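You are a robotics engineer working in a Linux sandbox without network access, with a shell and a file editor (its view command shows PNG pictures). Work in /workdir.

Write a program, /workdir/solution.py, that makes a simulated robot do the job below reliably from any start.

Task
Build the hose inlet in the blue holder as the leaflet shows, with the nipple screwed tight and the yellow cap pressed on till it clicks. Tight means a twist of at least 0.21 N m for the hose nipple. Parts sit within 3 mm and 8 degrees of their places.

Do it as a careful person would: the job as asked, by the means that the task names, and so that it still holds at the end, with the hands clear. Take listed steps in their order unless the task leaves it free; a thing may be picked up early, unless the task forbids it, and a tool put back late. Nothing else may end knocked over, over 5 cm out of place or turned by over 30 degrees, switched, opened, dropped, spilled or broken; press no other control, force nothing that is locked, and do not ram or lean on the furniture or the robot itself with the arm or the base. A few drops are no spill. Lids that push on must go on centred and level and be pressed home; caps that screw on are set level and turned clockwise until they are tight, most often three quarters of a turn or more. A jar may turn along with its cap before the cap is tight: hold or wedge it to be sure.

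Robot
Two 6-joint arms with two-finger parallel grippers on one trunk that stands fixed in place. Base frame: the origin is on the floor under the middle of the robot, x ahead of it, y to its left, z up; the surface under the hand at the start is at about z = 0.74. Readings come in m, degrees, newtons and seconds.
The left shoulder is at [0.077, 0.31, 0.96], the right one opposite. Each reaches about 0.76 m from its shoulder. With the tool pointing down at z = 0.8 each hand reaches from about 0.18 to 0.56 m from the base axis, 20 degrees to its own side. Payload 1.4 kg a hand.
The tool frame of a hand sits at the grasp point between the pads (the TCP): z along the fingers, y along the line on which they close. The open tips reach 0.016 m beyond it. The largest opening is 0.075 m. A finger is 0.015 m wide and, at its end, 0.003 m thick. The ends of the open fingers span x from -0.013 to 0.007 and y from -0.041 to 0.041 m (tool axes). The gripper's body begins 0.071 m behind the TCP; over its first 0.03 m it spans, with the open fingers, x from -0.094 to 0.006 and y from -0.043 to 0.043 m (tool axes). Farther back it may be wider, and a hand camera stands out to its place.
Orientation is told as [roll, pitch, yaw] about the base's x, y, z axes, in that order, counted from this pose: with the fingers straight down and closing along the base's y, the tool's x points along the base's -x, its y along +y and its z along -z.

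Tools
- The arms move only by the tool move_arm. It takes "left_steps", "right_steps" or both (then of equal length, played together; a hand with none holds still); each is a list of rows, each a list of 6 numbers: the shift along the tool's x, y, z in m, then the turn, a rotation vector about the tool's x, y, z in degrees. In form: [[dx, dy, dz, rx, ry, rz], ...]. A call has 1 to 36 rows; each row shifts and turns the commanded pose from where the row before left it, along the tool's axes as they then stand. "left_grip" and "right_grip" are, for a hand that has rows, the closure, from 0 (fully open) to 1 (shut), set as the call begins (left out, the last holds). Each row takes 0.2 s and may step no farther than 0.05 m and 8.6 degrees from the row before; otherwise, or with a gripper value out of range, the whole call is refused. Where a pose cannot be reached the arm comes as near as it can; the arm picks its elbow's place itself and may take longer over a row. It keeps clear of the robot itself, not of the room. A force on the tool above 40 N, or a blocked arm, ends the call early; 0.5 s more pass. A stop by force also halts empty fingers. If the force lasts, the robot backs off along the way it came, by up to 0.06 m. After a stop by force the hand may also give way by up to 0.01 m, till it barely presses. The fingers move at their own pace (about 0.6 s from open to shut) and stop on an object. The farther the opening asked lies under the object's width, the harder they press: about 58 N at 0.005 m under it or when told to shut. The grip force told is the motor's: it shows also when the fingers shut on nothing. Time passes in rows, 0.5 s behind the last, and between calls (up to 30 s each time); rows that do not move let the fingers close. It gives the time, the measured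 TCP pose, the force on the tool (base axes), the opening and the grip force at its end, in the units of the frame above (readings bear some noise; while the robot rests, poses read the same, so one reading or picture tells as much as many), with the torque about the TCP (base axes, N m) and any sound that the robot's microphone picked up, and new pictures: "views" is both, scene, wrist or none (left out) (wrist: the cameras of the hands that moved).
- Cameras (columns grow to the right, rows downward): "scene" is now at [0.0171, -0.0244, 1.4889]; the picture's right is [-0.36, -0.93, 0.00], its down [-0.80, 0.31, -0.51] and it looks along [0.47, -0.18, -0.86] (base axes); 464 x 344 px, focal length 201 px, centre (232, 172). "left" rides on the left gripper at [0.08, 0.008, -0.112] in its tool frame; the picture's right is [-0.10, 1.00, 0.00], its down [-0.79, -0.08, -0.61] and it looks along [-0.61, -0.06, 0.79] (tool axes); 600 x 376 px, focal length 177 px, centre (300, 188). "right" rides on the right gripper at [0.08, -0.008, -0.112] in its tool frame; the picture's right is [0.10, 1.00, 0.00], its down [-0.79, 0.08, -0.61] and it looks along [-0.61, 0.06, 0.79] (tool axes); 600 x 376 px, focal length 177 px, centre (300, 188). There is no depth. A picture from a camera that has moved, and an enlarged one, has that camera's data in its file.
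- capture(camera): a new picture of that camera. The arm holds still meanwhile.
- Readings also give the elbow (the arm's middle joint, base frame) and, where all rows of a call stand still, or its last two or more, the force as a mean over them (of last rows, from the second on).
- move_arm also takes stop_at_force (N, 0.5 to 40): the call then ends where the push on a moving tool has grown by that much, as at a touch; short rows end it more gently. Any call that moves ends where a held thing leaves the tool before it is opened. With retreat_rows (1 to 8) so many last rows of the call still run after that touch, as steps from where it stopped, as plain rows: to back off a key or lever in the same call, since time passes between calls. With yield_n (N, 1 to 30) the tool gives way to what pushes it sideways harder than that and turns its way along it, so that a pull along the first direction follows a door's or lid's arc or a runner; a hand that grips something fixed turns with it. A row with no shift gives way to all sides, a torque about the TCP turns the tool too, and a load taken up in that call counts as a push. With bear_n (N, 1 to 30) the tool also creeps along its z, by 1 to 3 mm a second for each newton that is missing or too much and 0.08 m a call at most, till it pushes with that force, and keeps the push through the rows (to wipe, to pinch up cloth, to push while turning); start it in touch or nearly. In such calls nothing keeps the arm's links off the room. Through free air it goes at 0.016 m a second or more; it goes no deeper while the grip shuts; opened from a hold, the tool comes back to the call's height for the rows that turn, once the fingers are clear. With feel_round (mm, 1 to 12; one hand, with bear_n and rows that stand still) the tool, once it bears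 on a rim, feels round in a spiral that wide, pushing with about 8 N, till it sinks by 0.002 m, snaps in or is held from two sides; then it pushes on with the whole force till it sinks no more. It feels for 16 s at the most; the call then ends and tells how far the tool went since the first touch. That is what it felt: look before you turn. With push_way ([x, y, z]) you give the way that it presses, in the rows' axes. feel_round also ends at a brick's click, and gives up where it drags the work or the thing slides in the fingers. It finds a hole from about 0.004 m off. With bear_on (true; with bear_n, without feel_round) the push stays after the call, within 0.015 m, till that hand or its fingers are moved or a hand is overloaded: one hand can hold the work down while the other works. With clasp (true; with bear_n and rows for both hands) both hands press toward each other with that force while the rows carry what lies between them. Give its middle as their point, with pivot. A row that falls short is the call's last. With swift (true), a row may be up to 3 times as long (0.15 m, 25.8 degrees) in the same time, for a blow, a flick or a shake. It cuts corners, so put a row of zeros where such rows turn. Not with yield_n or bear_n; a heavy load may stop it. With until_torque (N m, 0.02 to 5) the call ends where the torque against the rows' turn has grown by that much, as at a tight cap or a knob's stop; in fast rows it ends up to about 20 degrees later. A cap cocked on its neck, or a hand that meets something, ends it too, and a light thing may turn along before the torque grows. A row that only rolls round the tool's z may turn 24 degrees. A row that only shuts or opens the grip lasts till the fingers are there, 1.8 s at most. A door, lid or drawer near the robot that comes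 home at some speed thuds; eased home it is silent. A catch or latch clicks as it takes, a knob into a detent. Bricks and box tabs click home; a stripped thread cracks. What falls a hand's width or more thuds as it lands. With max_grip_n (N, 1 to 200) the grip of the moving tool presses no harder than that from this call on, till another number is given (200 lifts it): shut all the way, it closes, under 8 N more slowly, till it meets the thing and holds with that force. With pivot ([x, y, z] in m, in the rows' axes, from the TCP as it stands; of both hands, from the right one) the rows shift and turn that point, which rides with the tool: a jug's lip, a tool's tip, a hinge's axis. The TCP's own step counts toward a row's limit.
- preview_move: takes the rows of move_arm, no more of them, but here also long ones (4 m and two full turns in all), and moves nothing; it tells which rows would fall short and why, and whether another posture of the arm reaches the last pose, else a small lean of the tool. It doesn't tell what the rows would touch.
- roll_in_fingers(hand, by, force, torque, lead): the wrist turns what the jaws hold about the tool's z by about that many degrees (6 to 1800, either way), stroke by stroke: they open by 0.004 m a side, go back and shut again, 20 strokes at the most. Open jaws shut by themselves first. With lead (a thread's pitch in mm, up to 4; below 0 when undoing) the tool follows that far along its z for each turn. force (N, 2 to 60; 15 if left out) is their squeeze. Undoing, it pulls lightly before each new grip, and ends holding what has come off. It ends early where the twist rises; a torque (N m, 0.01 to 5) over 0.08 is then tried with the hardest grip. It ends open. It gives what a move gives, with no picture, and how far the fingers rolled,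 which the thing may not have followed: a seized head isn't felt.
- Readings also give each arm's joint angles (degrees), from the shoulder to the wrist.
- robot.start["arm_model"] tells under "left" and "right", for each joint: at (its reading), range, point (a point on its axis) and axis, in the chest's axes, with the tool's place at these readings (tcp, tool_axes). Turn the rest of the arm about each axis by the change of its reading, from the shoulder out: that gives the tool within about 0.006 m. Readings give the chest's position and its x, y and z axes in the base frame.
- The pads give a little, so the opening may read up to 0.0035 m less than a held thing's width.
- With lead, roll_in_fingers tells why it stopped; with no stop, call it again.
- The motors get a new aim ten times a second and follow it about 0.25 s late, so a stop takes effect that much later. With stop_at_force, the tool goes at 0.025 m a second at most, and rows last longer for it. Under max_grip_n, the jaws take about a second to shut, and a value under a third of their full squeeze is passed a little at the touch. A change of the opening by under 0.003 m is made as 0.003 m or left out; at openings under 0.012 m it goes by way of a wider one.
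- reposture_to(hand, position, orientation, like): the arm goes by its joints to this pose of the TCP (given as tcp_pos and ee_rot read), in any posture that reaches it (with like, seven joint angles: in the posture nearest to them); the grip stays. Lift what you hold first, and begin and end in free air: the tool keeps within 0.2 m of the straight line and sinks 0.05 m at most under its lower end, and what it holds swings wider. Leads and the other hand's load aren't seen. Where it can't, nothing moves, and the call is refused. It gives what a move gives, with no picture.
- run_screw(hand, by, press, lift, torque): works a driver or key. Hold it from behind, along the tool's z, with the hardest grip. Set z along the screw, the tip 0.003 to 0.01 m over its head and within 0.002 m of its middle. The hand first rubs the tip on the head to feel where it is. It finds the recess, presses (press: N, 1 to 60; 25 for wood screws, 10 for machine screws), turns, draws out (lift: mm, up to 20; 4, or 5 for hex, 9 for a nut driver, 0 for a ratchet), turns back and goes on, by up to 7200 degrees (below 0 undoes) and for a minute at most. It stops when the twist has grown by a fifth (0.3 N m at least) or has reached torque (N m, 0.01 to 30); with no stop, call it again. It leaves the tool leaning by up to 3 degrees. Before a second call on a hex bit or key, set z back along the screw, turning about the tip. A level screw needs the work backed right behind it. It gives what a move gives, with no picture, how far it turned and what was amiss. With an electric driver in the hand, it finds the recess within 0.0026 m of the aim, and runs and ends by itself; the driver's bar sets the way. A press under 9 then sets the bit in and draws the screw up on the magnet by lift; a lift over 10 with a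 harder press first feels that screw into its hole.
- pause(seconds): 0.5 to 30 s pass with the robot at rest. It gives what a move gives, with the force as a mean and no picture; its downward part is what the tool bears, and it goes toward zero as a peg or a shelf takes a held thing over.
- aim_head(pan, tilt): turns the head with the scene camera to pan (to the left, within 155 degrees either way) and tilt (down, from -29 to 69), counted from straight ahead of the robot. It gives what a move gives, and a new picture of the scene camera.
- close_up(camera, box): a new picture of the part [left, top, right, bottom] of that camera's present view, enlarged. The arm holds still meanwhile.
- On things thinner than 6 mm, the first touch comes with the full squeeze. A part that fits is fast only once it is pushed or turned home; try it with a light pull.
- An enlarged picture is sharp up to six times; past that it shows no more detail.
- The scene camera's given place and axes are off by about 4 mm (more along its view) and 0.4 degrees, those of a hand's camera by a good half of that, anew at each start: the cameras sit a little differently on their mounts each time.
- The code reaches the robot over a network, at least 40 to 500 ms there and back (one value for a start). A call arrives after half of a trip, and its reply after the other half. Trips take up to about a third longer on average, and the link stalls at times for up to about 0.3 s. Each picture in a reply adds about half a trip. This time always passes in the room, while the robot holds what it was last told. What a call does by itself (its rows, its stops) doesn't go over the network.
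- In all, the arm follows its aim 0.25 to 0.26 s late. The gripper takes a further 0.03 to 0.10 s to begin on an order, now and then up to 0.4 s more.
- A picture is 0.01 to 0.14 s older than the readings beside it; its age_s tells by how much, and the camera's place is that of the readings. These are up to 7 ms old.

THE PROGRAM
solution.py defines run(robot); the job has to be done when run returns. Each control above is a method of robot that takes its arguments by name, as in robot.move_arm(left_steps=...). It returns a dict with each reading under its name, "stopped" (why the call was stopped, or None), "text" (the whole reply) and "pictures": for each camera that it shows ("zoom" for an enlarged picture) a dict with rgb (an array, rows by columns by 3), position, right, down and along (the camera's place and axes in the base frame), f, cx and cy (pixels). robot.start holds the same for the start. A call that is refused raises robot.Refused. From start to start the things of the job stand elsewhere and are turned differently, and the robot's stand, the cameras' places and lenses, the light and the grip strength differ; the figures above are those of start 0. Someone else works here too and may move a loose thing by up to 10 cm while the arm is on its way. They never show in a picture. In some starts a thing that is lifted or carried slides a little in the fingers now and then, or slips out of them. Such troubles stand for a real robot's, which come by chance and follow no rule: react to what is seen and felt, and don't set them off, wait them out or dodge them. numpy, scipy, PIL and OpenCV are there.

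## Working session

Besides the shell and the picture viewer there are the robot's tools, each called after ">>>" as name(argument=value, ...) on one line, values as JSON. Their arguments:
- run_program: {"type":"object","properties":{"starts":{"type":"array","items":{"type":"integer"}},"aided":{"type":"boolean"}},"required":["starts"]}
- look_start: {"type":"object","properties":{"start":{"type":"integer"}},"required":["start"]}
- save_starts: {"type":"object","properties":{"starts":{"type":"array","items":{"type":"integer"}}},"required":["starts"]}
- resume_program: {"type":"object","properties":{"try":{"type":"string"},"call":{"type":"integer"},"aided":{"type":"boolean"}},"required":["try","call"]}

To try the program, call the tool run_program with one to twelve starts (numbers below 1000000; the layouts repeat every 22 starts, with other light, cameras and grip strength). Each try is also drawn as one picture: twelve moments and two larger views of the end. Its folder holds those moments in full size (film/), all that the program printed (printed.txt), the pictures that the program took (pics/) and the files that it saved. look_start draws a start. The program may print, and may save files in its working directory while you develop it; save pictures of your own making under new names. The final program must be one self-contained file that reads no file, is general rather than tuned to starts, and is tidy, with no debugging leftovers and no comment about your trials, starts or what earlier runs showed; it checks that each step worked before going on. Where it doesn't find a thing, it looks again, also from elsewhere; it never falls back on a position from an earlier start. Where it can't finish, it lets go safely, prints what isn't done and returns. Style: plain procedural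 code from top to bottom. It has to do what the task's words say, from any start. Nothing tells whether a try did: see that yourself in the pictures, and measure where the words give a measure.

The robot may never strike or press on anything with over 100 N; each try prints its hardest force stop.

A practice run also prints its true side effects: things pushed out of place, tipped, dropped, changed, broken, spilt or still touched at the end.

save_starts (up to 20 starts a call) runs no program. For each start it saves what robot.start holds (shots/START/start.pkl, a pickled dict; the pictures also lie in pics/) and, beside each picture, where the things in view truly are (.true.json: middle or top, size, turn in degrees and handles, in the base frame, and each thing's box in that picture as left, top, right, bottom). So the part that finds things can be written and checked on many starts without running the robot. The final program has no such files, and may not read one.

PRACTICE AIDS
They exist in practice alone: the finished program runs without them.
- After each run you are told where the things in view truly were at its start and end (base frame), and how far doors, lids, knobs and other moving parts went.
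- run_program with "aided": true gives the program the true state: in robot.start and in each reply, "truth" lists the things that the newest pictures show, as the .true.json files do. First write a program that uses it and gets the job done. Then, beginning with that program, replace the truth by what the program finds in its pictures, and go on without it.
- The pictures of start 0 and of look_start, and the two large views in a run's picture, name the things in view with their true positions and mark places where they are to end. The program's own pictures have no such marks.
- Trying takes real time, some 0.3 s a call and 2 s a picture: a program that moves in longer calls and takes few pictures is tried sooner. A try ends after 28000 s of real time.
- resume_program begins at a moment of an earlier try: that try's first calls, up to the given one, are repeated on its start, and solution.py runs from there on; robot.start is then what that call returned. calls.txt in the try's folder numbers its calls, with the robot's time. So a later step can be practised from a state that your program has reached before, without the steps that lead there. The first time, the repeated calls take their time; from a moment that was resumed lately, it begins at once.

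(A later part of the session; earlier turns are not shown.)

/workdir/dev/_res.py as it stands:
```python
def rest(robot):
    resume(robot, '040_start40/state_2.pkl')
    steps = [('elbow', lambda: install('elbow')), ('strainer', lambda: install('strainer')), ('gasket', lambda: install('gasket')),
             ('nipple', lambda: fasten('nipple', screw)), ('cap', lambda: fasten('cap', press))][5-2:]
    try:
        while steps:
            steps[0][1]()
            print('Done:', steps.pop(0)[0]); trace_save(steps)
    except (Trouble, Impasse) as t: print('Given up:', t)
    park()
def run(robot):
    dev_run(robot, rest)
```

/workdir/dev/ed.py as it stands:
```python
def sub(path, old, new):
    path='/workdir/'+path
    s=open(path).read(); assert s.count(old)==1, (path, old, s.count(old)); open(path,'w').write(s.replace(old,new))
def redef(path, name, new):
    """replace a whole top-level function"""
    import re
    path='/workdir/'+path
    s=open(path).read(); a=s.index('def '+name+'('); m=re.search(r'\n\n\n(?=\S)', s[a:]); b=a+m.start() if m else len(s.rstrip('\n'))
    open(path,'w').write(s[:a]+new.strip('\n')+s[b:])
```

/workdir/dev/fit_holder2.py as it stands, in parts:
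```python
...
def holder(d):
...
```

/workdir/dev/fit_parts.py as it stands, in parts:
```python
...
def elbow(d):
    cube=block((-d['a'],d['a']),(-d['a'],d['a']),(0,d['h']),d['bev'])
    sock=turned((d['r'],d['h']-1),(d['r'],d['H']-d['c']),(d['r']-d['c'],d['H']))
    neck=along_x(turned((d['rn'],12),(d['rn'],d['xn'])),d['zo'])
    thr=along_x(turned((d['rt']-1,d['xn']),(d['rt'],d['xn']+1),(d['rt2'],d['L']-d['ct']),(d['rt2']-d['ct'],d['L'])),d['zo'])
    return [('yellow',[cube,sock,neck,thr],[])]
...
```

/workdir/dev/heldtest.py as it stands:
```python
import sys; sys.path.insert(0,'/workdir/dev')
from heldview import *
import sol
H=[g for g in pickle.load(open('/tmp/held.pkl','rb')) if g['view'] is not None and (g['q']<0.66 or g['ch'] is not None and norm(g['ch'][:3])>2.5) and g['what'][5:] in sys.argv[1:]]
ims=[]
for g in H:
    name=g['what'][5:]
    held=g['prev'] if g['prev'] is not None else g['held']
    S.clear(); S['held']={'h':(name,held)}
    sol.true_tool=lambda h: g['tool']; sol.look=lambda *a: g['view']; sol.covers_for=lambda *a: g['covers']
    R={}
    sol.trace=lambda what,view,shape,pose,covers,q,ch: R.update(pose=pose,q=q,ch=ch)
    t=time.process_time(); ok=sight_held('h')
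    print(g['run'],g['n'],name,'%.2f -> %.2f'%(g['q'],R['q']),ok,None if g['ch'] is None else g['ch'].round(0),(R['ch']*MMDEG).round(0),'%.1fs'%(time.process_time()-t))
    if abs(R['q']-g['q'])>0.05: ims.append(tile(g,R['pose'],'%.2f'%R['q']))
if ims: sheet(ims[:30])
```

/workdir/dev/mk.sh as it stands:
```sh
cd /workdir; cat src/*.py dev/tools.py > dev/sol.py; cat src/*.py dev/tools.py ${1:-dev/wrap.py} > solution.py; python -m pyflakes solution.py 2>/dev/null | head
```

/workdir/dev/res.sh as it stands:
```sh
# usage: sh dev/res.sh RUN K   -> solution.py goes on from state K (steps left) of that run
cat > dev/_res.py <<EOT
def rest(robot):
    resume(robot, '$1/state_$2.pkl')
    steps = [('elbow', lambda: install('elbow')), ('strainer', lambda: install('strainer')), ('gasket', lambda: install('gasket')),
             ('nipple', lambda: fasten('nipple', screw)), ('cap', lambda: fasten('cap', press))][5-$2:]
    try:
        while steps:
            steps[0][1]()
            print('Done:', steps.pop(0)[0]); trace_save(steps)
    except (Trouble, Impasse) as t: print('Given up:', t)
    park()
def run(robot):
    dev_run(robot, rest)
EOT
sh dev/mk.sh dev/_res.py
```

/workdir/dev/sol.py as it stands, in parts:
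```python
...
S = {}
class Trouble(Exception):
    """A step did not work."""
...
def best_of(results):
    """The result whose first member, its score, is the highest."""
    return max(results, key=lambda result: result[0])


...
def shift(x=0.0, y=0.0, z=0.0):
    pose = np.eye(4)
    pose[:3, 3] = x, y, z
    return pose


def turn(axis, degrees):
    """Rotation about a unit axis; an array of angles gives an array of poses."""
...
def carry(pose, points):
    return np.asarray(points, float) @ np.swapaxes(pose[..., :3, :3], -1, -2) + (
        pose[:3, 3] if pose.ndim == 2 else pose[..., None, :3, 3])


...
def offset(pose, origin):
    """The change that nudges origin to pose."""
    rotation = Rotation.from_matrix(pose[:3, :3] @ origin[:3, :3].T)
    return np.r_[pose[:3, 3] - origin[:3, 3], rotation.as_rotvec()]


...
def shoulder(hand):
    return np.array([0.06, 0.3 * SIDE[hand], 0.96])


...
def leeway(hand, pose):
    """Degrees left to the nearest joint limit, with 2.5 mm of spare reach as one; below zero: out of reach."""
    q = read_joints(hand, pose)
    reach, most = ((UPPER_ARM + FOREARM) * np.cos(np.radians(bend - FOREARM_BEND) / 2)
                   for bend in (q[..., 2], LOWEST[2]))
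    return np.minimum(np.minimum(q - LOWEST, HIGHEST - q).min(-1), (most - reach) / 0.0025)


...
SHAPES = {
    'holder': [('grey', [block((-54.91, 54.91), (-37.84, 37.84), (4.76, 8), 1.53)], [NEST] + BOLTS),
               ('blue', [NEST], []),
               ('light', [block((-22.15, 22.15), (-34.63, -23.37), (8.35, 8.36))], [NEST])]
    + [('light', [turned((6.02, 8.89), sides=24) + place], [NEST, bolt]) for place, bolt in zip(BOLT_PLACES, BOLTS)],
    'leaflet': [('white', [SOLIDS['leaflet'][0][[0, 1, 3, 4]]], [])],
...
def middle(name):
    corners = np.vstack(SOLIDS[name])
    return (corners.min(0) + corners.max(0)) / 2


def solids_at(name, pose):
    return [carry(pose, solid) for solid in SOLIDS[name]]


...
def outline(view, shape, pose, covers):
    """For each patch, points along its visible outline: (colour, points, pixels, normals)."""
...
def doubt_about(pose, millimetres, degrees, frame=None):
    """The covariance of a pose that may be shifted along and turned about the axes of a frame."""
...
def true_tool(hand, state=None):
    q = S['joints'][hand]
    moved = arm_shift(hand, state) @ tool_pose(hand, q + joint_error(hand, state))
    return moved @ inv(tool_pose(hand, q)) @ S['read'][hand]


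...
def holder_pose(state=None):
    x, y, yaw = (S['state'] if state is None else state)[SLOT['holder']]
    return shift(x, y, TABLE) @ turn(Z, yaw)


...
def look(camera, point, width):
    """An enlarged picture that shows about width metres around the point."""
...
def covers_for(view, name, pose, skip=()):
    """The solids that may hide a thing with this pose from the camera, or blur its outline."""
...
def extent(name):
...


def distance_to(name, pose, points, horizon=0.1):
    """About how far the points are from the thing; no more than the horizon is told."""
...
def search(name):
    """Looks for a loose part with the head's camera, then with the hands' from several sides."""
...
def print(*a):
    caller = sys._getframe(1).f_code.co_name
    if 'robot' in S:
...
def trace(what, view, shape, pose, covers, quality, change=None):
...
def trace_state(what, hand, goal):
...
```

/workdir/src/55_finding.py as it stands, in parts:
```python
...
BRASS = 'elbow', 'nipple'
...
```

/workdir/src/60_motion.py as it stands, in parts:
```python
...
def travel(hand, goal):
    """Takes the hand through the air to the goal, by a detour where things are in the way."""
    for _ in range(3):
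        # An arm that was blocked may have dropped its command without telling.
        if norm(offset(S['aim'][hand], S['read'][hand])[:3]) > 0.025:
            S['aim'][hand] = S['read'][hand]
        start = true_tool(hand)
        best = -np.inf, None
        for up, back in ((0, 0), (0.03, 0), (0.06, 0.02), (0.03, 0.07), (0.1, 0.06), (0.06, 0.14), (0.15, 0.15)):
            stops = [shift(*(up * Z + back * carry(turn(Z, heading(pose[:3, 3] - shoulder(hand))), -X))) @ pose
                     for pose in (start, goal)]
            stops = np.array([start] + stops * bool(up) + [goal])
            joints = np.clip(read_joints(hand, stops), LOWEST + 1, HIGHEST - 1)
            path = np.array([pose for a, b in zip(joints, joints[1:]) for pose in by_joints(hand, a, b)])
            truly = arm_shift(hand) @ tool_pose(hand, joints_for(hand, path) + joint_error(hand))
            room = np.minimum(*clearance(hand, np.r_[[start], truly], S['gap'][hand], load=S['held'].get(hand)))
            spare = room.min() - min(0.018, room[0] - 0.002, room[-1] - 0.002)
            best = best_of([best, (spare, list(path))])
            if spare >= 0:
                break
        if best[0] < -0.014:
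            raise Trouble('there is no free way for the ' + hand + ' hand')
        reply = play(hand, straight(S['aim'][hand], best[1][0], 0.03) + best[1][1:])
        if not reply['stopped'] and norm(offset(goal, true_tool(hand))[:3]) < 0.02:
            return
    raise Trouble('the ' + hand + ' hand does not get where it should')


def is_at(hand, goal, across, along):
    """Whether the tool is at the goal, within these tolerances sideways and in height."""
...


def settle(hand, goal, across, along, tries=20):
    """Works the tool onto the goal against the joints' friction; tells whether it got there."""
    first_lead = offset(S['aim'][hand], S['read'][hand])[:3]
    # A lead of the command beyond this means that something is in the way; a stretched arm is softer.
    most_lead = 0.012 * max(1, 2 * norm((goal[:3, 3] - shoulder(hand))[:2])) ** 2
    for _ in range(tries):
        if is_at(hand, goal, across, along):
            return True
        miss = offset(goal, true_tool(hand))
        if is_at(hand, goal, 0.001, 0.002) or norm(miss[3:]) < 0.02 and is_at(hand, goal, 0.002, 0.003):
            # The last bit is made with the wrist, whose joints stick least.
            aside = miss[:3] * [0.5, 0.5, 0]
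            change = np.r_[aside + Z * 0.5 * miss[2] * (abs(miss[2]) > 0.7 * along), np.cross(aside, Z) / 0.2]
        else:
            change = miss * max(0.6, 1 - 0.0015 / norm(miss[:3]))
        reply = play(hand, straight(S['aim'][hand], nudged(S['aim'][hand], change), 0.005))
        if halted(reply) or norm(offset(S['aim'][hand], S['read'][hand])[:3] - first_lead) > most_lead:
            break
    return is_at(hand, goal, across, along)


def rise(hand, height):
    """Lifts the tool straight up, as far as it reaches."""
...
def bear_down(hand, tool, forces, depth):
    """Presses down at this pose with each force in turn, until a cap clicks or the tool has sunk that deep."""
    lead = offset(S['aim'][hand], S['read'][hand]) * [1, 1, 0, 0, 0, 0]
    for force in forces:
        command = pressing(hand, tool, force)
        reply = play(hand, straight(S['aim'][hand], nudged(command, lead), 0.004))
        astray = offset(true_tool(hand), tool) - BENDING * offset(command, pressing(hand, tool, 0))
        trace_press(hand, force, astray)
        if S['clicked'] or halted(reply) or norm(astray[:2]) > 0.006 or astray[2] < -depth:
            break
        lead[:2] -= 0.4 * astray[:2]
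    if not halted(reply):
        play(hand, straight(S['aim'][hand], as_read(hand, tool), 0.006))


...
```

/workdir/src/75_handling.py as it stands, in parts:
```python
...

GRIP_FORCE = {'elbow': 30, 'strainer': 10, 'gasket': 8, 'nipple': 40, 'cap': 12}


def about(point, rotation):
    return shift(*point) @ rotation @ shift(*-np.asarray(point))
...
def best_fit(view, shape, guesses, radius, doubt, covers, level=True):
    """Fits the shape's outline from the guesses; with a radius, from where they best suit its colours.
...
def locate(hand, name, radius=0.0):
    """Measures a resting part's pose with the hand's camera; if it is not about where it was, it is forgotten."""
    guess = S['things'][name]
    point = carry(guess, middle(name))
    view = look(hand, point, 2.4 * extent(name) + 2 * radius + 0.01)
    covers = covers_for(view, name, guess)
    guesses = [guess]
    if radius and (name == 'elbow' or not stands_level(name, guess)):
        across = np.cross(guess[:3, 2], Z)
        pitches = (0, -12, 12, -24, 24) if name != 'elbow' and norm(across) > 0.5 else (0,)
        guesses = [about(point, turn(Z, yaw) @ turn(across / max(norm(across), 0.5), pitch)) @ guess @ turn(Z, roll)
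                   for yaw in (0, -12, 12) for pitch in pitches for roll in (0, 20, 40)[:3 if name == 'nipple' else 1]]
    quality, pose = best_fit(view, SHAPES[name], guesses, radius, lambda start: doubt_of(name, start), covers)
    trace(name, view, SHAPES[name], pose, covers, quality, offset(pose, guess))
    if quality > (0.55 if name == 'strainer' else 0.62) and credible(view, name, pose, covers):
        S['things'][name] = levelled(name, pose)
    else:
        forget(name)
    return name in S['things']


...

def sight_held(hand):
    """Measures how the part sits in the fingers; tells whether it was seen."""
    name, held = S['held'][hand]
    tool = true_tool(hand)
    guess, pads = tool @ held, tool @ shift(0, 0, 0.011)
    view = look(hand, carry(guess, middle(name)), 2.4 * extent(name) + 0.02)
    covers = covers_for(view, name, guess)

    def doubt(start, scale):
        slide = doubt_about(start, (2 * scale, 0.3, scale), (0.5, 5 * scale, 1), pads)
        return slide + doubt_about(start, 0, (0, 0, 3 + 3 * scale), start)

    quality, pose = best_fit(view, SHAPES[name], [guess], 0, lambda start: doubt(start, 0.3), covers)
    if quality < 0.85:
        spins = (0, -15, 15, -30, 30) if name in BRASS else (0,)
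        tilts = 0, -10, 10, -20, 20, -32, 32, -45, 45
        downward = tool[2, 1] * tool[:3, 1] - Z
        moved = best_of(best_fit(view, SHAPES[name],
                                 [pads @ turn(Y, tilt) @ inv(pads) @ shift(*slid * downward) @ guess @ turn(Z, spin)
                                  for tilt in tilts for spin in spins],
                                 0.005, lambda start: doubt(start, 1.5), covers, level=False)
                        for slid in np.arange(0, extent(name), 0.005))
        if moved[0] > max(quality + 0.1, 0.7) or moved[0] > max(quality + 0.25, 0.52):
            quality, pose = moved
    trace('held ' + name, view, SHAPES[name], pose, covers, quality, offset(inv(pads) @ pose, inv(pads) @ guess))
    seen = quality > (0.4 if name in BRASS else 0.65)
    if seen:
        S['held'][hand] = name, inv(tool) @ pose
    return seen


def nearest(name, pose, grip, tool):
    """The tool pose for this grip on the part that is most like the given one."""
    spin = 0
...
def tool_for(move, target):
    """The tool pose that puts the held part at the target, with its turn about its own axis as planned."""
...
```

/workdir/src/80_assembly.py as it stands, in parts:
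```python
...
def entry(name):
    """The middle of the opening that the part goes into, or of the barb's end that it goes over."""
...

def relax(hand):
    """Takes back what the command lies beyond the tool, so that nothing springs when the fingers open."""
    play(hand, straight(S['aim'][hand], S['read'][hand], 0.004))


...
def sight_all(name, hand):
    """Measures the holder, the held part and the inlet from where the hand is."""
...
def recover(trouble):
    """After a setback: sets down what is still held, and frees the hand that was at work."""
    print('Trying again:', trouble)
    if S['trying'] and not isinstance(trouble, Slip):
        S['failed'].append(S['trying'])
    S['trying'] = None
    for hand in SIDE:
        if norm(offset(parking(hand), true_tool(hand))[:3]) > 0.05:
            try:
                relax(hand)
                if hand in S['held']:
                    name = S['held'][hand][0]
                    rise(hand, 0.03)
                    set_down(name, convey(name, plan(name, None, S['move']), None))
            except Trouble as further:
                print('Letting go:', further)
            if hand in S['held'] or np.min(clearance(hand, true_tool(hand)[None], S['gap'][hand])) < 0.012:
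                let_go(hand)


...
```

```bash
cd /workdir && cat src/70_planning.py && grep -n "STATE" runs/049_start78/trace.txt && sed -n '/STATE 2/,$p' runs/049_start78/trace.txt | cut -c1-200 | head -60
```

```text
# ---------------------------------------------------------------- choosing grips
# A grip is the tool's pose in the part's frame. A station is a pose of the part, given as all the
# poses that amount to the same. Where no grip suits both ends, the part is set down on the way.

SPINS = np.arange(0, 360, 15)
HOVER = 0.045
ACROSS, ENDWISE = [np.eye(4)], [turn(X, 90), turn(X, -90)]
# Where a part may be taken, best first: (height on its axis, width, whether with the very tips, turns of the hand).
HOLDS = {'elbow': [(36, 25, False, turn(Z, SPINS)), (12, 26, False, turn(Z, SPINS[::12])),
                   (13, 20, False, shift(0.03) @ turn(Y, 90) @ turn(Z, SPINS[::2]))],
         'strainer': [(13.2, 18, True, ACROSS), (4, 12.4, False, ACROSS), (4, 12.4, True, ACROSS),
                      (6.85, 13.7, True, ENDWISE)],
         'gasket': [(1.2, 18, True, ACROSS)],
         'nipple': [(35, 12.7, False, ACROSS), (42, 12.7, False, ACROSS), (39, 12.7, True, ACROSS),
                    (16, 30, False, ACROSS), (26, 52, False, ENDWISE), (3, 19.2, False, ACROSS)],
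         'cap': [(14, 19, False, ACROSS), (14, 19, True, ACROSS), (1, 21.8, True, ACROSS),
                 (10.5, 21, True, ENDWISE)]}
SLANTS = np.r_[-180:-60:15, -60:60:5, 60:180:15]
OPENING = 0.013
# The middle of the pads, and the edge of the finger tips that presses, in the tool's frame.
PAD, TIP = (-0.0015, 0, 0.01), (0.004, 0, 0.016)
# A flat part is pinched with the finger tips on what it lies on.
SCRAPE = {'gasket': 0.003}
# Leans from which a part that is let go falls onto its side.
TIPPED = {'strainer': [turn(Y, 105)], 'cap': [turn(Y, 115)]}


def grip_pose(height, shallow, slant, way):
    pad = (0.0009 + 0.0027 * np.tanh(wrapped(slant, 180) / 12), 0, 0.0132) if shallow else PAD
    return shift(z=height / 1000) @ way @ hand_pose((0, 0, 0), 0, slant) @ shift(*-np.array(pad))


def grips_for(name):
    """All grips in which the fingers touch the part only where they should: (pose, width, rank)."""
    grips = []
    for rank, (height, width, shallow, ways) in enumerate(HOLDS[name]):
        points = np.array([finger_balls(width / 1000 + more)[:, :3] for more in (0.003, OPENING)])
        for slant in [0] if ways is ENDWISE else SLANTS:
            for pose in (grip_pose(height, shallow, slant, way) for way in ways):
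                if (distance_to(name, np.eye(4), carry(pose, points)).min(1) > (0.001, 0.0035)).all():
                    grips.append((pose, width / 1000, rank))
    return grips


def alike(name, pose):
    """The poses that a round part cannot be told from, one of them with its y axis level."""
    if name == 'elbow':
        return pose[None]
    level = 0 if stands_level(name, pose) else heading(pose[2])
    return pose @ turn(Z, level + SPINS)


def backed(tool, distance):
    """The tool drawn off a part: upward, but not along the line on which the fingers close."""
    way = Z - tool[..., 2:3, 1] * tool[..., :3, 1]
    moved = tool.copy()
    moved[..., :3, 3] += distance * way / norm(way, axis=-1, keepdims=True)
    return moved


def grip_costs(hand, name, station, grips, skip, hover=HOVER):
    """For each grip: how awkward it is at this station, and the best tool pose for it."""
    tools = station[:, None] @ np.array([grip[0] for grip in grips])
    widths = np.broadcast_to([grip[1] for grip in grips], tools.shape[:2])
    cost = np.full(tools.shape[:2], np.inf)
    usable = (abs(tools[..., 2, 1]) < 0.65) & (tools[..., 2, 2] < -0.5)
    usable[usable] = leeway(hand, tools[usable]) > 2.5
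    usable[usable] = np.minimum(leeway(hand, shift(z=hover) @ tools[usable]),
                                leeway(hand, backed(tools[usable], hover))) > 2
    for width in np.unique(widths[usable]):
        chosen = usable & (widths == width)
        poses = tools[chosen]
        room, height = clearance(hand, shift(z=SCRAPE.get(name, 0)) @ poses, width + OPENING, skip)
        for above in (0.02, hover):
            room = np.minimum(room, clearance(hand, backed(poses, above), width + OPENING, skip)[0])
        tilt = np.degrees(np.arccos(np.clip(-poses[:, 2, 2], -1, 1)))
        spare = leeway(hand, poses)
        awkward = ((tilt / 40) ** 2 + 6 * poses[:, 2, 1] ** 2 + 4 * np.exp(-room / 0.004) + 3 * np.exp(-spare / 7)
                   + 10 * (room < 0.001) + 10 * (spare < 4) + 10 * (height < 0))
        for other, pose in S['failed']:
            awkward += 3 * (other == hand) * (norm((poses - pose)[:, :3] * [1, 1, 1, 20], axis=(1, 2)) < 0.5)
        cost[chosen] = np.where(np.minimum(room, height) > -0.002, awkward, np.inf)
    best = cost.argmin(0), np.arange(len(grips))
    return cost[best] + [0.2 * grip[2] ** 2 for grip in grips], tools[best]


def free_spots(name):
    """Clear places on the bench where a part can be set down: for either hand, and for both."""
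    grid = np.array([(x, y, TABLE) for x in np.arange(0.32, 0.49, 0.02) for y in np.arange(-0.4, 0.41, 0.02)])
    room = np.min([distance_to(other, pose, grid + 0.005 * Z) for other, pose in everything().items()
                   if other != name], 0)
    return [grid[np.argmin(norm(grid[:, :2] - (0.37, y), axis=1) - 5 * np.minimum(room, 0.085))]
            for y in (-0.18, 0, 0.18)]


def seat_cost(name, grip):
    """Parts go in best from a hand that is nearly upright, and must be held by their upper end."""
    pose, _, rank = grip
    slant = np.degrees(np.arctan2(-pose[2, 0], -pose[2, 2]))
    if rank > (name == 'nipple') or abs(slant - 8) > (35 if HOLDS[name][0][2] else 45):
        return np.inf
    return ((slant - 10) / 22) ** 2


def plan(name, seat, begun=None):
    """The next move toward the seat (None: toward any free spot); of a begun move, the grip is kept.

    A move tells the hand, the grip, the tool's pose at the part and the station that the part goes to.
    """
    grips = grips_for(name)
    if begun:
        grip = inv(S['held'][begun['hand']][1])
        grips.append((grip if name == 'elbow' else turn(Z, 90 - heading(grip[:3, 1])) @ grip,
                      begun['width'], begun['rank']))
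    now = begun['tool'] @ inv(begun['grip']) if begun else S['things'][name]
    stations = [alike(name, now)] + ([] if seat is None else [alike(name, seat)])
    for spot in free_spots(name):
        for lean in LEANS[name] + TIPPED.get(name, []) if now[2, 2] < 0.9 else LEANS[name][:1]:
            if lean[2, 2] > now[2, 2] - 0.5 and (lean[2, 2] > -0.9 or name == 'elbow'):
                yaws = SPINS[::2] if name == 'elbow' or lean[2, 2] < 0.9 else SPINS[:1]
                stations += [alike(name, pose) for pose in resting(name, lean, spot, yaws)]
    costs, tools = [], []
    for index, station in enumerate(stations):
        seated = index == 1 and seat is not None
        skip = [name] + list(S['built']) * seated
        results = [grip_costs(hand, name, station, grips, skip, HOVER - 0.01 * seated) for hand in SIDE]
        costs.append(np.concatenate([result[0] for result in results]))
        tools.append(np.concatenate([result[1] for result in results]))
        if begun and index == 0:
            costs[0] = np.array([0 if hand == begun['hand'] and grip is grips[-1] else np.inf
                                 for hand in SIDE for grip in grips])
        if seated:
            costs[1] += [seat_cost(name, grip) for grip in grips] * 2
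            if (costs[0] + costs[1]).min() < 3:
                break
    costs = np.array(costs)
    to_go = np.zeros(len(costs)) if seat is None else np.where(np.arange(len(costs)) == 1, 0, np.inf)
    to_go[0] = np.inf
    for _ in range(3):
        onward = (costs + to_go[:, None]).min(0)
        to_go[1:] = np.minimum(to_go, 3 + (costs + onward).min(1))[1:]
    total = costs[0] + costs + to_go[:, None]
    if np.isinf(total.min()):
        raise Trouble('there is no way to take the ' + name)
    station, choice = np.unravel_index(total.argmin(), total.shape)
    grip, width, rank = grips[choice % len(grips)]
    trace_plan(name, total.min(), len(costs), station, grip, rank, tools[0][choice], tools[station][choice])
    return {'hand': list(SIDE)[choice // len(grips)], 'grip': grip, 'width': width, 'rank': rank,
            'tool': now @ grip if begun else tools[0][choice], 'target': tools[station][choice] @ inv(grip),
            'seated': bool(station == 1 and seat is not None)}


def feasible(hand, name, tool, skip):
    """Whether the hand can still get to this pose and away from it."""
    room, height = clearance(hand, shift(z=SCRAPE.get(name, 0)) @ tool[None], S['width'] + OPENING, skip)
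    return min(leeway(hand, tool), leeway(hand, backed(tool, 0.02))) > 2 and min(room[0], height[0]) > -0.003


59:STATE 4 call 97
83:STATE 3 call 135
107:STATE 2 call 174
STATE 2 call 174
  plan nipple cost 6.1 st 2/77 rank 0 slant -50 from [ 0.385 -0.178  0.76 ] tilt 40 to [ 0.322 -0.186  0.783] tilt 50
  [80] c177 nipple right q=0.98 [-1.3  0.7 -1.   1.7 -1.2  0.1]
  [81] c179 nipple right q=0.93 [ 0.1 -0.1  0.2 -0.2  0.2 -0.3]
  c182 at grip: off [-0.3 -0.2 -0.6  0.1  0.2 -0.3] lead [-0.3  1.  -1.7  0.2  0.2  0.2] F [-2.1, 0.6, 1.2] M [0.01, 0.03, -0.01] gap 0.0258 grip 0.0
  c183 gripped: off [ 0.   0.1 -0.6  0.1  0.4 -0.2] lead [-0.6  0.7 -1.6  0.2 -0.1  0.1] F [-1.0, -0.2, 0.4] M [-0.02, -0.02, -0.02] gap 0.0118 grip 38.7
  [82] c187 held nipple right q=1.00 [-0.5 -0.  -0.2 -0.4 -0.2  0.1]
  [83] c189 held nipple right q=0.83 [ 0.3 -0.   0.5  0.5  1.  -0.1]
  c194 down: off [ 0.7  0.2 -0.6  0.2  0.4 -0.3] lead [-0.7  0.3 -0.   0.3  0.3 -0.1] F [-0.7, -0.2, 0.3] M [-0.03, 0.02, 0.02] gap 0.0118 grip 38.1
  [84] c200 nipple right q=0.84 [ 0.8 -0.1 -1.6 -0.1  0.  -0.5]
  plan nipple cost 0.1 st 1/2 rank 0 slant 5 from [ 0.319 -0.181  0.783] tilt 5 to [ 0.45  -0.15   0.844] tilt 5
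  [85] c203 nipple right q=0.90 [ 2.2  0.2  0.5 -0.2  0.3  0.1]
  [86] c205 nipple right q=0.95 [-0.4 -0.2  0.8 -0.2  0.4 -0.4]
  c211 at grip: off [ 0.3  0.4 -0.  -0.  -0.1  0.1] lead [ 0.9 -0.6 -1.  -0.1 -0.1 -0.2] F [-0.5, 0.1, -0.2] M [0.02, 0.02, -0.01] gap 0.0258 grip 0.1
  c212 gripped: off [ 1.4  0.2 -0.3  0.  -0.2  0.2] lead [-0.2 -0.3 -0.7 -0.1 -0.  -0.3] F [1.1, 0.5, 0.4] M [0.01, 0.0, 0.01] gap 0.0118 grip 35.9
  [87] c216 held nipple right q=0.94 [-0.1 -0.2 -0.   0.2  0.4  0.1]
  [88] c218 held nipple right q=0.53 [ -5.9  -0.2   1.5  -0.  -12.   -2.2]
  [89] c219 holder right q=0.98 [ 0.1 -0.2 -0.3  0.4  0.2  0.1]
  [90] c220 held nipple right q=0.55 [ 0.1 -0.1  0.   0.2  0.  -0.8]
  [91] c221 inlet right q=0.66 [ 0.5  0.6  0.  -0.  -0.   0.2]
  [92] c223 holder right q=0.98 [-1.5 -0.5  0.1  0.4  0.6  0. ]
  [93] c224 held nipple right q=0.50 [ 0.2  0.1  0.   0.1  0.2 -0.4]
  [94] c225 inlet right q=0.71 [ 0.5  0.8 -0.  -0.  -0.   0.2]
  c225 line_up 0.0090: off [ 1.3  0.6  0.9 -1.  -0.6 -0.8] lead [0.2 0.3 0.4 0.4 0.1 0.1] F [-3.8, 0.8, -1.3] M [-0.03, -0.07, -0.02] gap 0.0115 grip 35.3
  [95] c230 holder right q=0.99 [-0.1  0.1 -0.2  0.6  0.3  0. ]
  [96] c231 held nipple right q=0.93 [ 8.9 -0.4  1.9  0.4 12.   5.9]
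  [97] c232 inlet right q=0.72 [ 0.4  0.6  0.  -0.   0.   0.2]
  c232 line_up 0.0030: off [ 0.7 -0.7 -1.6  8.   8.9 -0.1] lead [-0.7 -0.7 -1.   0.   0.2  0. ] F [-0.6, 0.0, -0.4] M [0.02, -0.04, -0.02] gap 0.0115 grip 35.6
  [98] c239 holder right q=0.98 [ 1.1 -1.6  0.3 -0.1 -0.2 -0.1]
  [99] c240 held nipple right q=0.78 [-0.7 -0.1  0.   0.2 -0.7  0.4]
  [100] c241 inlet right q=0.79 [ 0.5  0.2  0.   0.  -0.   1.8]
  c241 line_up 0.0030: off [-3.8  2.8 -2.7 -0.3  0.4  0.3] lead [ 8.6 -6.1  6.4 -1.4 -2.1 -0.4] F [-1.6, 0.6, -2.9] M [0.13, 0.05, -0.01] gap 0.0115 grip 35.4
  [101] c252 holder right q=0.99 [ 0.9 -0.6  0.2  0.1 -0.  -0. ]
  [102] c253 held nipple right q=0.94 [ 0.2  0.1 -0.  -0.2  0.4 -2.2]
  [103] c254 inlet right q=0.72 [ 1.1  0.1  1.3 -3.7  1.2  0.6]
  c254 line_up 0.0030: off [-4.   1.8 -2.   0.2  0.5  0.2] lead [17.2 -9.2  7.4 -1.7 -4.1 -0.8] F [-1.8, 1.4, -3.7] M [0.2, 0.15, -0.02] gap 0.0115 grip 35.2
  [104] c275 holder right q=0.97 [ 0.5  0.8  0.1  0.2  0.  -0. ]
  [105] c276 held nipple right q=0.83 [ 2.6  0.  -0.2 -0.3  3.6 -2.2]
  [106] c277 inlet right q=0.45 [ 2.   0.8  0.  -0.   0.   1.3]
  c277 line_up 0.0030: off [-0.1 -2.1 -0.9  2.8  2.7 -0.1] lead [21.3  1.7  9.   0.5 -5.2 -0.8] F [-1.5, 0.8, -2.1] M [0.06, 0.15, 0.01] gap 0.0115 grip 35.4
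  [107] c296 holder right q=0.97 [ 1.2 -0.4  0.1 -0.1 -0.2 -0.1]
  [108] c297 held nipple right q=0.75 [ 1.1 -0.  -0.2 -0.3  1.5 -1.8]
  [109] c298 inlet right q=0.47 [ 2.2  0.4  1.6 -4.3  0.8  1.4]
  c298 line_up 0.0030: off [-1.2 -0.1  0.4  0.7  0.9  0.3] lead [30.8  2.7 15.8  1.2 -7.6 -1.2] F [-3.9, -0.8, -3.3] M [-0.01, 0.22, 0.02] gap 0.0115 grip 35.7
  c301 depth 0.001: off [-0.4 -0.8  0.2  0.2  0.   0.3] lead [31.6  3.9 13.4  1.2 -7.7 -1.5] F [-2.0, -0.7, -1.1] M [0.01, 0.26, 0.02] gap 0.0115 grip 35.8
  c304 depth 0.005: off [-0.7 -0.2 -1.4 -0.1 -0.1 -0. ] lead [33.   4.4  6.1  1.2 -7.5 -1.5] F [-4.1, -0.3, 2.6] M [-0.03, 0.28, 0.02] gap 0.0115 grip 35.4
  [110] c309 holder right q=0.97 [ 0.5 -0.  -0.1  0.1 -0.  -0.1]
  [111] c310 held nipple right q=0.90 [ 1.8  0.1  0.5 -0.5  3.6 -2.4]
  [112] c311 inlet right q=0.54 [ 1.6  0.4  1.5 -4.6  0.6  1. ]
  c311 line_up 0.0030: off [ 1.  -1.  -0.3  2.4  2.6  0. ] lead [33.2  4.9 16.9  1.6 -7.5 -1.4] F [-3.7, 0.2, -1.9] M [0.0, 0.27, -0.01] gap 0.0115 grip 35.0
  [113] c314 holder right q=0.94 [ 0.8 -0.1  0.4 -0.  -0.1 -0. ]
  [114] c315 held nipple right q=0.96 [ 0.7  0.2  0.7 -0.2  1.9  0. ]
  [115] c316 inlet right q=0.49 [ 2.3  0.9  0.  -0.   0.   2.8]
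  c316 line_up 0.0030: off [ 0.5 -0.5 -1.4  2.1  2.2  0.1] lead [33.7  3.7 17.   1.1 -8.3 -1.2] F [-2.2, 0.1, -1.2] M [0.01, 0.29, 0.01] gap 0.0115 grip 35.7
  [116] c324 holder right q=0.99 [ 0.3 -0.5  0.6 -0.1 -0.2  0. ]
  [117] c325 held nipple right q=0.96 [ 1.   0.1 -0.3 -0.1  1.4  0.3]
  [118] c326 inlet right q=0.60 [ 1.7  0.4  1.6 -4.5  0.2  1. ]
  c326 line_up 0.0030: off [-1.2  0.  -1.8  1.5  1.4  0.5] lead [35.2  4.2 21.8  1.2 -8.7 -1.5] F [-2.4, -0.5, -3.7] M [0.06, 0.24, 0.01] gap 0.0115 grip 35.5
  [119] c329 holder right q=0.99 [ 0.4 -0.4  0.1  0.  -0.1  0. ]
  [120] c330 held nipple right q=0.97 [ 1.5 -0.  -0.4 -0.1  2.  -0.3]
```

```bash
cd /workdir && cat > /tmp/e.py <<'EOF'
import sys; sys.path.insert(0,'/workdir/dev')
from ed import *
redef('src/55_finding.py','credible','''
def shown(view, name, pose, covers=()):
    """How many points of the thing's outline are in sight."""
    return sum(len(patch[1]) for patch in outline(view, SHAPES[name], pose, covers))


def credible(view, name, pose, covers):
    """Whether a fitted pose leaves enough of the thing in sight, and keeps it out of the holder's walls."""
    room = distance_to('holder', holder_pose(), np.vstack(solids_at(name, pose))).min()
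    return shown(view, name, pose, covers) > 0.3 * shown(view, name, pose) and room > -0.0035
''')
redef('src/75_handling.py','sight_held','''
def sight_held(hand):
    """Measures how the part sits in the fingers, where it may have slid or tilted; tells whether it was seen."""
    name, held = S['held'][hand]
    view = look(hand, carry(true_tool(hand) @ held, middle(name)), 2.4 * extent(name) + 0.02)
    tool = true_tool(hand)
    guess, pads = tool @ held, tool @ shift(0, 0, 0.011)
    covers = covers_for(view, name, guess)

    def doubt(start, scale):
        slide = doubt_about(start, (2 * scale, 0.3, scale), (0.5, 5 * scale, 1), pads)
        return slide + doubt_about(start, 0, (0, 0, 3 + 3 * scale), start)

    quality, pose = best_fit(view, SHAPES[name], [guess], 0, lambda start: doubt(start, 0.3), covers)
    if quality < 0.85:
        spins = (0, -15, 15, -30, 30) if name in BRASS else (0,)
        downward = tool[2, 1] * tool[:3, 1] - Z
        fits = []
        for slid in np.arange(0, extent(name), 0.005):
            guesses = [pads @ turn(Y, tilt) @ inv(pads) @ shift(*slid * downward) @ guess @ turn(Z, spin)
                       for tilt in (0, -10, 10, -20, 20, -32, 32, -45, 45) for spin in spins]
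            score, found = best_fit(view, SHAPES[name], guesses, 0.005, lambda start: doubt(start, 1.5), covers, False)
            # The less of the outline shows, the more easily it fits by chance.
            fits.append((score - 1500 * slid / max(shown(view, name, found, covers), 1), found))
        moved = best_of(fits)
        if moved[0] > max(quality + 0.1, 0.7) or moved[0] > max(quality + 0.25, 0.52):
            quality, pose = moved
    trace('held ' + name, view, SHAPES[name], pose, covers, quality, offset(inv(pads) @ pose, inv(pads) @ guess))
    seen = quality > LEAST_QUALITY.get(name, 0.65)
    if seen:
        S['held'][hand] = name, inv(tool) @ pose
    return seen
''')
sub('src/75_handling.py',"GRIP_FORCE = {'elbow': 30, 'strainer': 10, 'gasket': 8, 'nipple': 40, 'cap': 12}\n",
"GRIP_FORCE = {'elbow': 30, 'strainer': 10, 'gasket': 8, 'nipple': 40, 'cap': 12}\n# How well a brass part in the fingers must fit its outline; it mirrors the dark hand and holder.\nLEAST_QUALITY = {'elbow': 0.3, 'nipple': 0.58}\n")
EOF
python /tmp/e.py && sh dev/mk.sh && time python dev/heldtest.py nipple 2>&1 | tail -50
```

```text
038_start10 83 nipple 0.68 -> 1.00 True [ 2.  0.  2.  0.  3. -0.] [ 0.  0.  0. -0.  0.  0.] 0.0s
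038_start11 84 nipple 0.63 -> 0.85 True [ 10.  -1.  12. -12.  31.  14.] [ 3. -0.  4. -0.  6.  1.] 1.5s
038_start14 148 nipple 0.86 -> 0.76 True [-2. -0.  2. -1. -3. -1.] [-1. -0.  1. -2. -1. -2.] 1.7s
038_start3 132 nipple 0.94 -> 0.95 True [ 1.  0.  2.  5. -1.  4.] [ 1.  0.  2.  5. -1.  4.] 1.6s
038_start6 132 nipple 0.62 -> 0.83 True [-1.  1.  1. -0. -0.  4.] [-0.  0. -0.  0. -0. -0.] 1.5s
038_start9 90 nipple 0.87 -> 0.76 True [ 3.  0.  3. -0. 10.  0.] [ 0. -0.  0.  0.  0.  0.] 1.5s
039_start18 105 nipple 0.34 -> 0.32 False None [-0.  0. -0. -1. -0.  1.] 1.7s
039_start19 88 nipple 0.55 -> 0.73 True [ -3.  -0.   4.   2. -10.   1.] [-0.  0.  0. -0. -0.  0.] 1.7s
039_start23 85 nipple 0.64 -> 0.56 False [ 0.  0.  0.  1.  0. -1.] [ 0.  0.  0.  1.  0. -1.] 1.4s
039_start25 82 nipple 0.84 -> 0.94 True [ 3.  0.  3. -1.  6.  0.] [ 3. -0.  3.  1.  6. -1.] 1.5s
039_start25 94 nipple 0.78 -> 0.78 True [ 2. -0.  2.  0.  8. -0.] [ 0. -0.  0.  0.  0.  0.] 1.4s
039_start29 81 nipple 0.66 -> 0.72 True None [-0. -0.  0. -0.  0.  0.] 1.5s
040_start27 84 nipple 0.65 -> 0.76 True [ 0. -0.  2.  1.  4. -1.] [ 0. -0.  2.  1.  4. -1.] 1.6s
040_start33 104 nipple 0.77 -> 0.84 True [ 3. -0.  3. -1.  5.  1.] [ 3. -0.  3. -1.  5.  1.] 1.4s
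043_start40 16 nipple 0.79 -> 0.71 True [ 3. -0.  1. -2.  8.  3.] [ 0. -0.  0. -1.  0.  2.] 1.4s
045_start34 75 nipple 0.80 -> 0.79 True [ 2. -1.  2.  0.  9. -0.] [ 2. -1.  2.  1.  9. -1.] 1.4s
045_start35 80 nipple 0.61 -> 0.96 True [-0. -1.  1. -0.  2.  0.] [ 0. -0.  0.  0.  0. -0.] 0.0s
045_start47 87 nipple 0.46 -> 0.91 True [ 1. -1. -0.  0.  1. -0.] [ 0. -0. -0.  0. -0.  0.] 0.0s
045_start48 86 nipple 0.73 -> 0.71 True [ 3.  1.  2. -1.  9.  1.] [ 0. -0.  0.  0.  0. -0.] 1.5s
045_start49 177 nipple 0.52 -> 0.52 False [ 0. -0. -0. -0. -1. -1.] [ 0. -0.  0. -0. -0. -1.] 1.7s
045_start61 128 nipple 0.92 -> 0.92 True [ 0.  0.  6.  1. -5.  1.] [ 0.  0.  6.  0. -5.  1.] 1.6s
045_start62 92 nipple 0.65 -> 0.71 True None [ 0.  0.  0.  0.  0. -0.] 1.7s
045_start62 98 nipple 0.91 -> 0.91 True [ 2.  0.  2. -1. -1. -1.] [ 2.  0.  2. -1. -1. -1.] 1.5s
046_start51 85 nipple 0.60 -> 0.70 True [-2. -0.  2.  7. -4.  6.] [-2.  0.  2.  1. -5.  1.] 1.8s
046_start52 81 nipple 0.75 -> 0.85 True [ 2. -1.  2.  2.  3. -3.] [ 1.  2.  1.  2. -2. -2.] 1.4s
046_start54 94 nipple 0.64 -> 0.64 True None [ 0.  0.  0. -0.  0.  0.] 1.2s
046_start55 81 nipple 0.38 -> 0.43 False None [-0. -0.  0.  0.  0.  0.] 1.2s
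046_start57 122 nipple 0.46 -> 0.64 True [-0.  1.  1. -1.  0.  2.] [ 0.  0.  0. -0.  0.  0.] 1.4s
046_start57 141 nipple 0.77 -> 0.77 True [ 5. -1.  4.  0. 17. -0.] [ 1.  0.  1.  1.  1. -1.] 1.4s
046_start59 38 nipple 0.60 -> 1.00 True [ 0.  0. -0. -0.  1.  1.] [ 0. -0. -0.  1. -0. -0.] 0.0s
046_start59 90 nipple 0.02 -> 0.00 False [-0. -1.  0. -0.  0.  0.] [ 0. -0.  0.  0.  0. -0.] 1.6s
046_start66 93 nipple 0.78 -> 0.89 True [ 5.  0.  6.  2. 12. -2.] [ 5. -0.  5.  2. 12. -2.] 1.4s
049_start69 77 nipple 0.51 -> 0.68 True [ 1.  0. -2.  0.  2.  0.] [-0. -0.  0. -0.  1. -0.] 1.6s
049_start71 74 nipple 0.88 -> 0.79 True [ 3. -0.  1.  0.  9. -0.] [ 0.  0.  0.  0.  0. -0.] 1.6s
049_start75 90 nipple 0.01 -> 0.66 True None [ 9. -1. 14.  2. -2.  3.] 1.6s
049_start75 91 nipple 0.03 -> 0.71 True [-0. -0.  0.  0. -0.  0.] [ 9. -1. 13.  3.  0.  4.] 1.6s
049_start75 93 nipple 0.03 -> 0.68 True [ 0.  0. -0. -0.  0. -0.] [ 9. -0. 14.  2.  1.  3.] 1.6s
049_start75 94 nipple 0.00 -> 0.70 True [-0.  0. -0. -0.  0.  0.] [ 9. -0. 14.  3. -2.  3.] 1.8s
049_start78 88 nipple 0.53 -> 0.78 True [ -6.  -0.   1.  -0. -12.  -2.] [ 0.  0.  6. -1. -1. -5.] 1.5s
049_start78 90 nipple 0.55 -> 0.52 False [-0. -0.  0.  0.  0. -1.] [-0.  0. -0.  0. -0. -1.] 1.4s
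049_start78 93 nipple 0.50 -> 0.47 False [ 0. -0.  0.  0.  0. -0.] [ 0. -0.  0.  0.  0. -0.] 1.4s
049_start78 96 nipple 0.93 -> 0.93 True [ 9. -0.  2.  0. 12.  6.] [ 8. -0.  2. -0. 10.  2.] 1.4s
049_start78 105 nipple 0.83 -> 0.83 True [ 3.  0. -0. -0.  4. -2.] [ 3.  0. -0. -0.  4. -2.] 1.4s
real	1m0.092s
user	1m0.066s
sys	0m0.192s
```

```bash
cd /workdir && python - <<'EOF'
import glob,re,collections
import numpy as np
Q=collections.defaultdict(list)
for f in sorted(glob.glob('runs/0[34][0-9]_start*/trace.txt')):
    if int(f[5:8])<38: continue
    L=open(f).read().split('\n')
    for i,l in enumerate(L):
        m=re.search(r'\[(\d+)\] c\d+ held (\w+) \w+ q=([\d.]+)',l)
        if m and ' holder ' in L[i-1]:
            Q[m.group(2)].append((float(m.group(3)),f[5:-10],m.group(1)))
for k,v in Q.items():
    v.sort(); print(k,len(v),v[:14])
EOF
```

```text
elbow 196 [(0.36, '049_start72', '56'), (0.47, '039_start17', '39'), (0.47, '040_start38', '37'), (0.47, '045_start46', '52'), (0.47, '049_start72', '54'), (0.51, '039_start18', '37'), (0.53, '039_start18', '35'), (0.54, '046_start60', '36'), (0.55, '039_start16', '37'), (0.55, '049_start68', '38'), (0.55, '049_start72', '52'), (0.56, '039_start18', '33'), (0.56, '049_start68', '36'), (0.57, '040_start39', '44')]
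strainer 243 [(0.0, '039_start28', '50'), (0.41, '040_start40', '45'), (0.43, '040_start40', '48'), (0.54, '040_start40', '51'), (0.55, '040_start40', '54'), (0.68, '040_start40', '57'), (0.73, '039_start16', '54'), (0.74, '039_start16', '51'), (0.75, '039_start8', '47'), (0.76, '039_start18', '62'), (0.76, '039_start29', '47'), (0.76, '046_start59', '57'), (0.77, '039_start18', '50'), (0.77, '039_start18', '53')]
gasket 214 [(0.87, '045_start46', '76'), (0.88, '049_start75', '69'), (0.91, '040_start39', '113'), (0.94, '045_start46', '79'), (0.98, '039_start17', '122'), (0.98, '039_start22', '71'), (0.98, '045_start61', '105'), (0.98, '046_start51', '76'), (0.98, '046_start57', '110'), (0.98, '046_start66', '79'), (0.98, '049_start70', '63'), (0.99, '039_start36', '75'), (0.99, '045_start49', '69'), (1.0, '039_start17', '125')]
nipple 215 [(0.03, '049_start75', '93'), (0.5, '049_start78', '93'), (0.55, '049_start78', '90'), (0.68, '046_start57', '151'), (0.68, '046_start57', '157'), (0.7, '039_start28', '112'), (0.7, '049_start72', '129'), (0.71, '039_start28', '115'), (0.71, '049_start72', '132'), (0.72, '046_start57', '154'), (0.73, '045_start49', '160'), (0.75, '049_start78', '108'), (0.76, '039_start17', '159'), (0.76, '045_start35', '90')]
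cap 183 [(0.95, '040_start24', '142'), (0.95, '040_start24', '145'), (0.95, '040_start27', '151'), (0.96, '040_start27', '154'), (0.96, '045_start46', '154'), (0.97, '039_start2', '139'), (0.97, '039_start2', '142'), (0.97, '040_start33', '159'), (0.97, '040_start33', '168'), (0.97, '049_start68', '129'), (0.97, '049_start71', '138'), (0.97, '049_start71', '141'), (0.98, '039_start29', '144'), (0.98, '039_start36', '148')]
```

```bash
cd /workdir && cat > /tmp/e.py <<'EOF'
import sys; sys.path.insert(0,'/workdir/dev')
from ed import *
sub('src/75_handling.py',"'nipple': 0.58}","'nipple': 0.6}")
sub('src/60_motion.py','''def settle(hand, goal, across, along, tries=20):
    """Works the tool onto the goal against the joints' friction; tells whether it got there."""
    first_lead = offset(S['aim'][hand], S['read'][hand])[:3]
    # A lead of the command beyond this means that something is in the way; a stretched arm is softer.
    most_lead = 0.012 * max(1, 2 * norm((goal[:3, 3] - shoulder(hand))[:2])) ** 2
''','''def lead_of(hand):
    """How far the command lies beyond the tool."""
    return offset(S['aim'][hand], S['read'][hand])


def most_lead(hand):
    """A lead beyond this means that something is in the way; a stretched arm is softer."""
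    return 0.012 * max(1, 2 * norm((true_tool(hand)[:3, 3] - shoulder(hand))[:2])) ** 2


def settle(hand, goal, across, along, tries=20):
    """Works the tool onto the goal against the joints' friction; tells whether it got there."""
    first_lead = lead_of(hand)
''')
sub('src/60_motion.py',"norm(offset(S['aim'][hand], S['read'][hand])[:3] - first_lead) > most_lead:","norm((lead_of(hand) - first_lead)[:3]) > most_lead(hand):")
sub('src/60_motion.py',"if norm(offset(S['aim'][hand], S['read'][hand])[:3]) > 0.025:","if norm(lead_of(hand)[:3]) > 0.025:")
sub('src/60_motion.py',"lead = offset(S['aim'][hand], S['read'][hand]) * [1, 1, 0, 0, 0, 0]","lead = lead_of(hand) * [1, 1, 0, 0, 0, 0]")
redef('src/80_assembly.py','line_up','''
def nipple_under(hand, height):
    """Whether the hand has the nipple's foot over the socket below that height, where its thread may take the elbow."""
    if hand not in S['held'] or S['held'][hand][0] != 'nipple' or 'gasket' not in S['built']:
        return False
    foot = (inv(entry('nipple')) @ true_tool(hand) @ S['held'][hand][1])[:3, 3]
    return foot[2] < height and norm(foot[:2]) < 0.005


def line_up(name, move, height, across, along):
    """Holds the part at that height over its entry, correcting and looking in turn.

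    Returns the tool's pose that has the part's foot at the entry.
    """
    hand = move['hand']
    tool = tool_for(move, entry(name))
    for attempt in range(6):
        if min(leeway(hand, shift(z=height) @ tool), leeway(hand, tool)) < 0.5:
            raise Trouble('the ' + name + ' cannot be held over its place')
        if attempt and not is_at(hand, shift(z=height) @ tool, 0.004, 0.004):
            # A large correction is made higher up, where the part cannot catch on anything.
            rise(hand, 0.01)
            settle(hand, shift(z=height + 0.01) @ tool, 0.002, 0.002)
        settle(hand, shift(z=height) @ tool, 0.8 * across, 0.8 * along)
        lead = lead_of(hand)
        if lead[2] < -0.011 or max(norm(lead[:2]), lead[2] - 0.005) > most_lead(hand):
            raise Trouble('the ' + name + ' meets something over its place')
        sight_all(name, hand)
        if nipple_under(hand, -0.0015):
            raise Trouble('the nipple has slid into the socket')
        tool = tool_for(move, entry(name))
        trace_state(f'line_up {height:.4f}', hand, shift(z=height) @ tool)
        if is_at(hand, shift(z=height) @ tool, across * (1 + attempt / 5), along * (1 + attempt / 5)):
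            return tool
    raise Trouble('the ' + name + ' cannot be lined up')
''')
sub('src/80_assembly.py','''                relax(hand)
                if hand in S['held']:
                    name''','''                relax(hand)
                if hand in S['held'] and not nipple_under(hand, 0.005):
                    name''')
sub('src/80_assembly.py','''"""After a setback: sets down what is still held, and frees the hand that was at work."""''',
 '''"""After a setback: sets down what is still held, but leaves a nipple in the socket, and frees the hand."""''')
EOF
python /tmp/e.py && sh dev/mk.sh && python - <<'EOF'
import glob,re
import numpy as np
R=[]
for f in sorted(glob.glob('/workdir/runs/0[34][0-9]_start*/trace.txt')):
    if int(f[14:17])<38 or '049_start78' in f: continue
    name=None
    for l in open(f):
        m=re.search(r'plan (\w+) .* to \[(.*?)\]',l)
        if m: name=m.group(1); to=np.array(m.group(2).split(),float)
        m=re.search(r'line_up ([\d.]+): off \[(.*?)\] lead \[(.*?)\]',l)
        if m:
            lead=np.array(m.group(3).split(),float); off=np.array(m.group(2).split(),float)
            R.append((max(np.hypot(*lead[:2]),lead[2]-5),name,f[14:-10],m.group(1),lead[:3],to, max(np.hypot(*off[:2]),abs(off[2]),np.linalg.norm(off[3:])*4/4.6)))
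R.sort(key=lambda r:-r[0])
for r in R[:12]: print(r)
print(len(R), np.mean([r[-1]>4 for r in R]))
EOF
```

```text
(np.float64(12.477579893553076), 'nipple', '039_start25', '0.0030', array([11.2,  5.5,  7. ]), array([ 0.546, -0.102,  0.843]), np.float64(1.7))
(np.float64(7.462573282722254), 'nipple', '039_start25', '0.0030', array([ 6.3,  4. , 10.5]), array([ 0.546, -0.102,  0.843]), np.float64(0.7010658911563957))
(np.float64(7.184010022264724), 'nipple', '045_start49', '0.0090', array([ 5.6, -4.5,  9.5]), array([0.497, 0.003, 0.842]), np.float64(1.4))
(np.float64(7.184010022264724), 'nipple', '045_start49', '0.0030', array([ 5.6, -4.5, 12. ]), array([0.497, 0.003, 0.842]), np.float64(1.0))
(np.float64(7.180529228406497), 'nipple', '039_start25', '0.0030', array([ 7. ,  1.6, 11.2]), array([ 0.546, -0.102,  0.843]), np.float64(2.1))
(np.float64(7.0604532432415406), 'nipple', '045_start49', '0.0030', array([ 5.6, -4.3,  8.7]), array([0.497, 0.003, 0.842]), np.float64(1.1))
(np.float64(5.872818744010409), 'nipple', '045_start49', '0.0030', array([ 4.3, -4. , 10.2]), array([0.497, 0.003, 0.842]), np.float64(0.9055385138137417))
(np.float64(5.841232746604093), 'nipple', '045_start49', '0.0030', array([ 4.6, -3.6, 10.3]), array([0.497, 0.003, 0.842]), np.float64(0.6))
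(np.float64(5.502726596879042), 'elbow', '040_start27', '0.0090', array([ 5.2,  1.8, 10.1]), array([ 0.496, -0.001,  0.805]), np.float64(2.4))
(np.float64(5.3823786563191565), 'elbow', '049_start70', '0.0030', array([ 3.1,  4.4, 10.1]), array([0.447, 0.049, 0.805]), np.float64(0.8))
(np.float64(5.277309920783504), 'elbow', '040_start30', '0.0030', array([4.7, 2.4, 9.2]), array([ 0.502, -0.056,  0.804]), np.float64(1.1))
(np.float64(5.243090691567332), 'nipple', '045_start45', '0.0090', array([3. , 4.3, 7. ]), array([ 0.447, -0.009,  0.839]), np.float64(1.6))
615 0.0
```

```bash
cd /workdir && sh dev/res.sh 049_start78 2 && tail -5 solution.py
```

```text
            print('Done:', steps.pop(0)[0]); trace_save(steps)
    except (Trouble, Impasse) as t: print('Given up:', t)
    park()
def run(robot):
    dev_run(robot, rest)
```

>>> resume_program(try="049_start78", call=174)

```text
start 78: the program ran to its end; ended at 662 s after 339 calls; force stops 0; side effects: none; picture: runs/050_start78/film.png
truly, at the start (base frame, m): inlet elbow middle [0.312, -0.205, 0.761], turned -32.0 degrees; mesh strainer middle [0.563, -0.055, 0.747], turned 0.0 degrees; fibre gasket middle [0.348, 0.035, 0.761], turned -68.0 degrees; hose nipple middle [0.38, -0.161, 0.753], turned 14.0 degrees; dust cap middle [0.392, -0.391, 0.75], turned -19.0 degrees; inlet parts board middle [0.348, 0.035, 0.751], turned -68.0 degrees
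truly, at the end (base frame, m): inlet elbow middle [0.449, -0.162, 0.781], turned -93.0 degrees; mesh strainer middle [0.45, -0.15, 0.783], turned 57.0 degrees; fibre gasket middle [0.45, -0.15, 0.792], turned 11.0 degrees; hose nipple middle [0.45, -0.15, 0.819], turned -78.0 degrees; dust cap middle [0.45, -0.15, 0.839], turned 138.0 degrees
Trying again: the nipple does not go in
The nipple is tightened to about 0.44 N m.
Done: nipple
Done: cap
cpu 63.8
```

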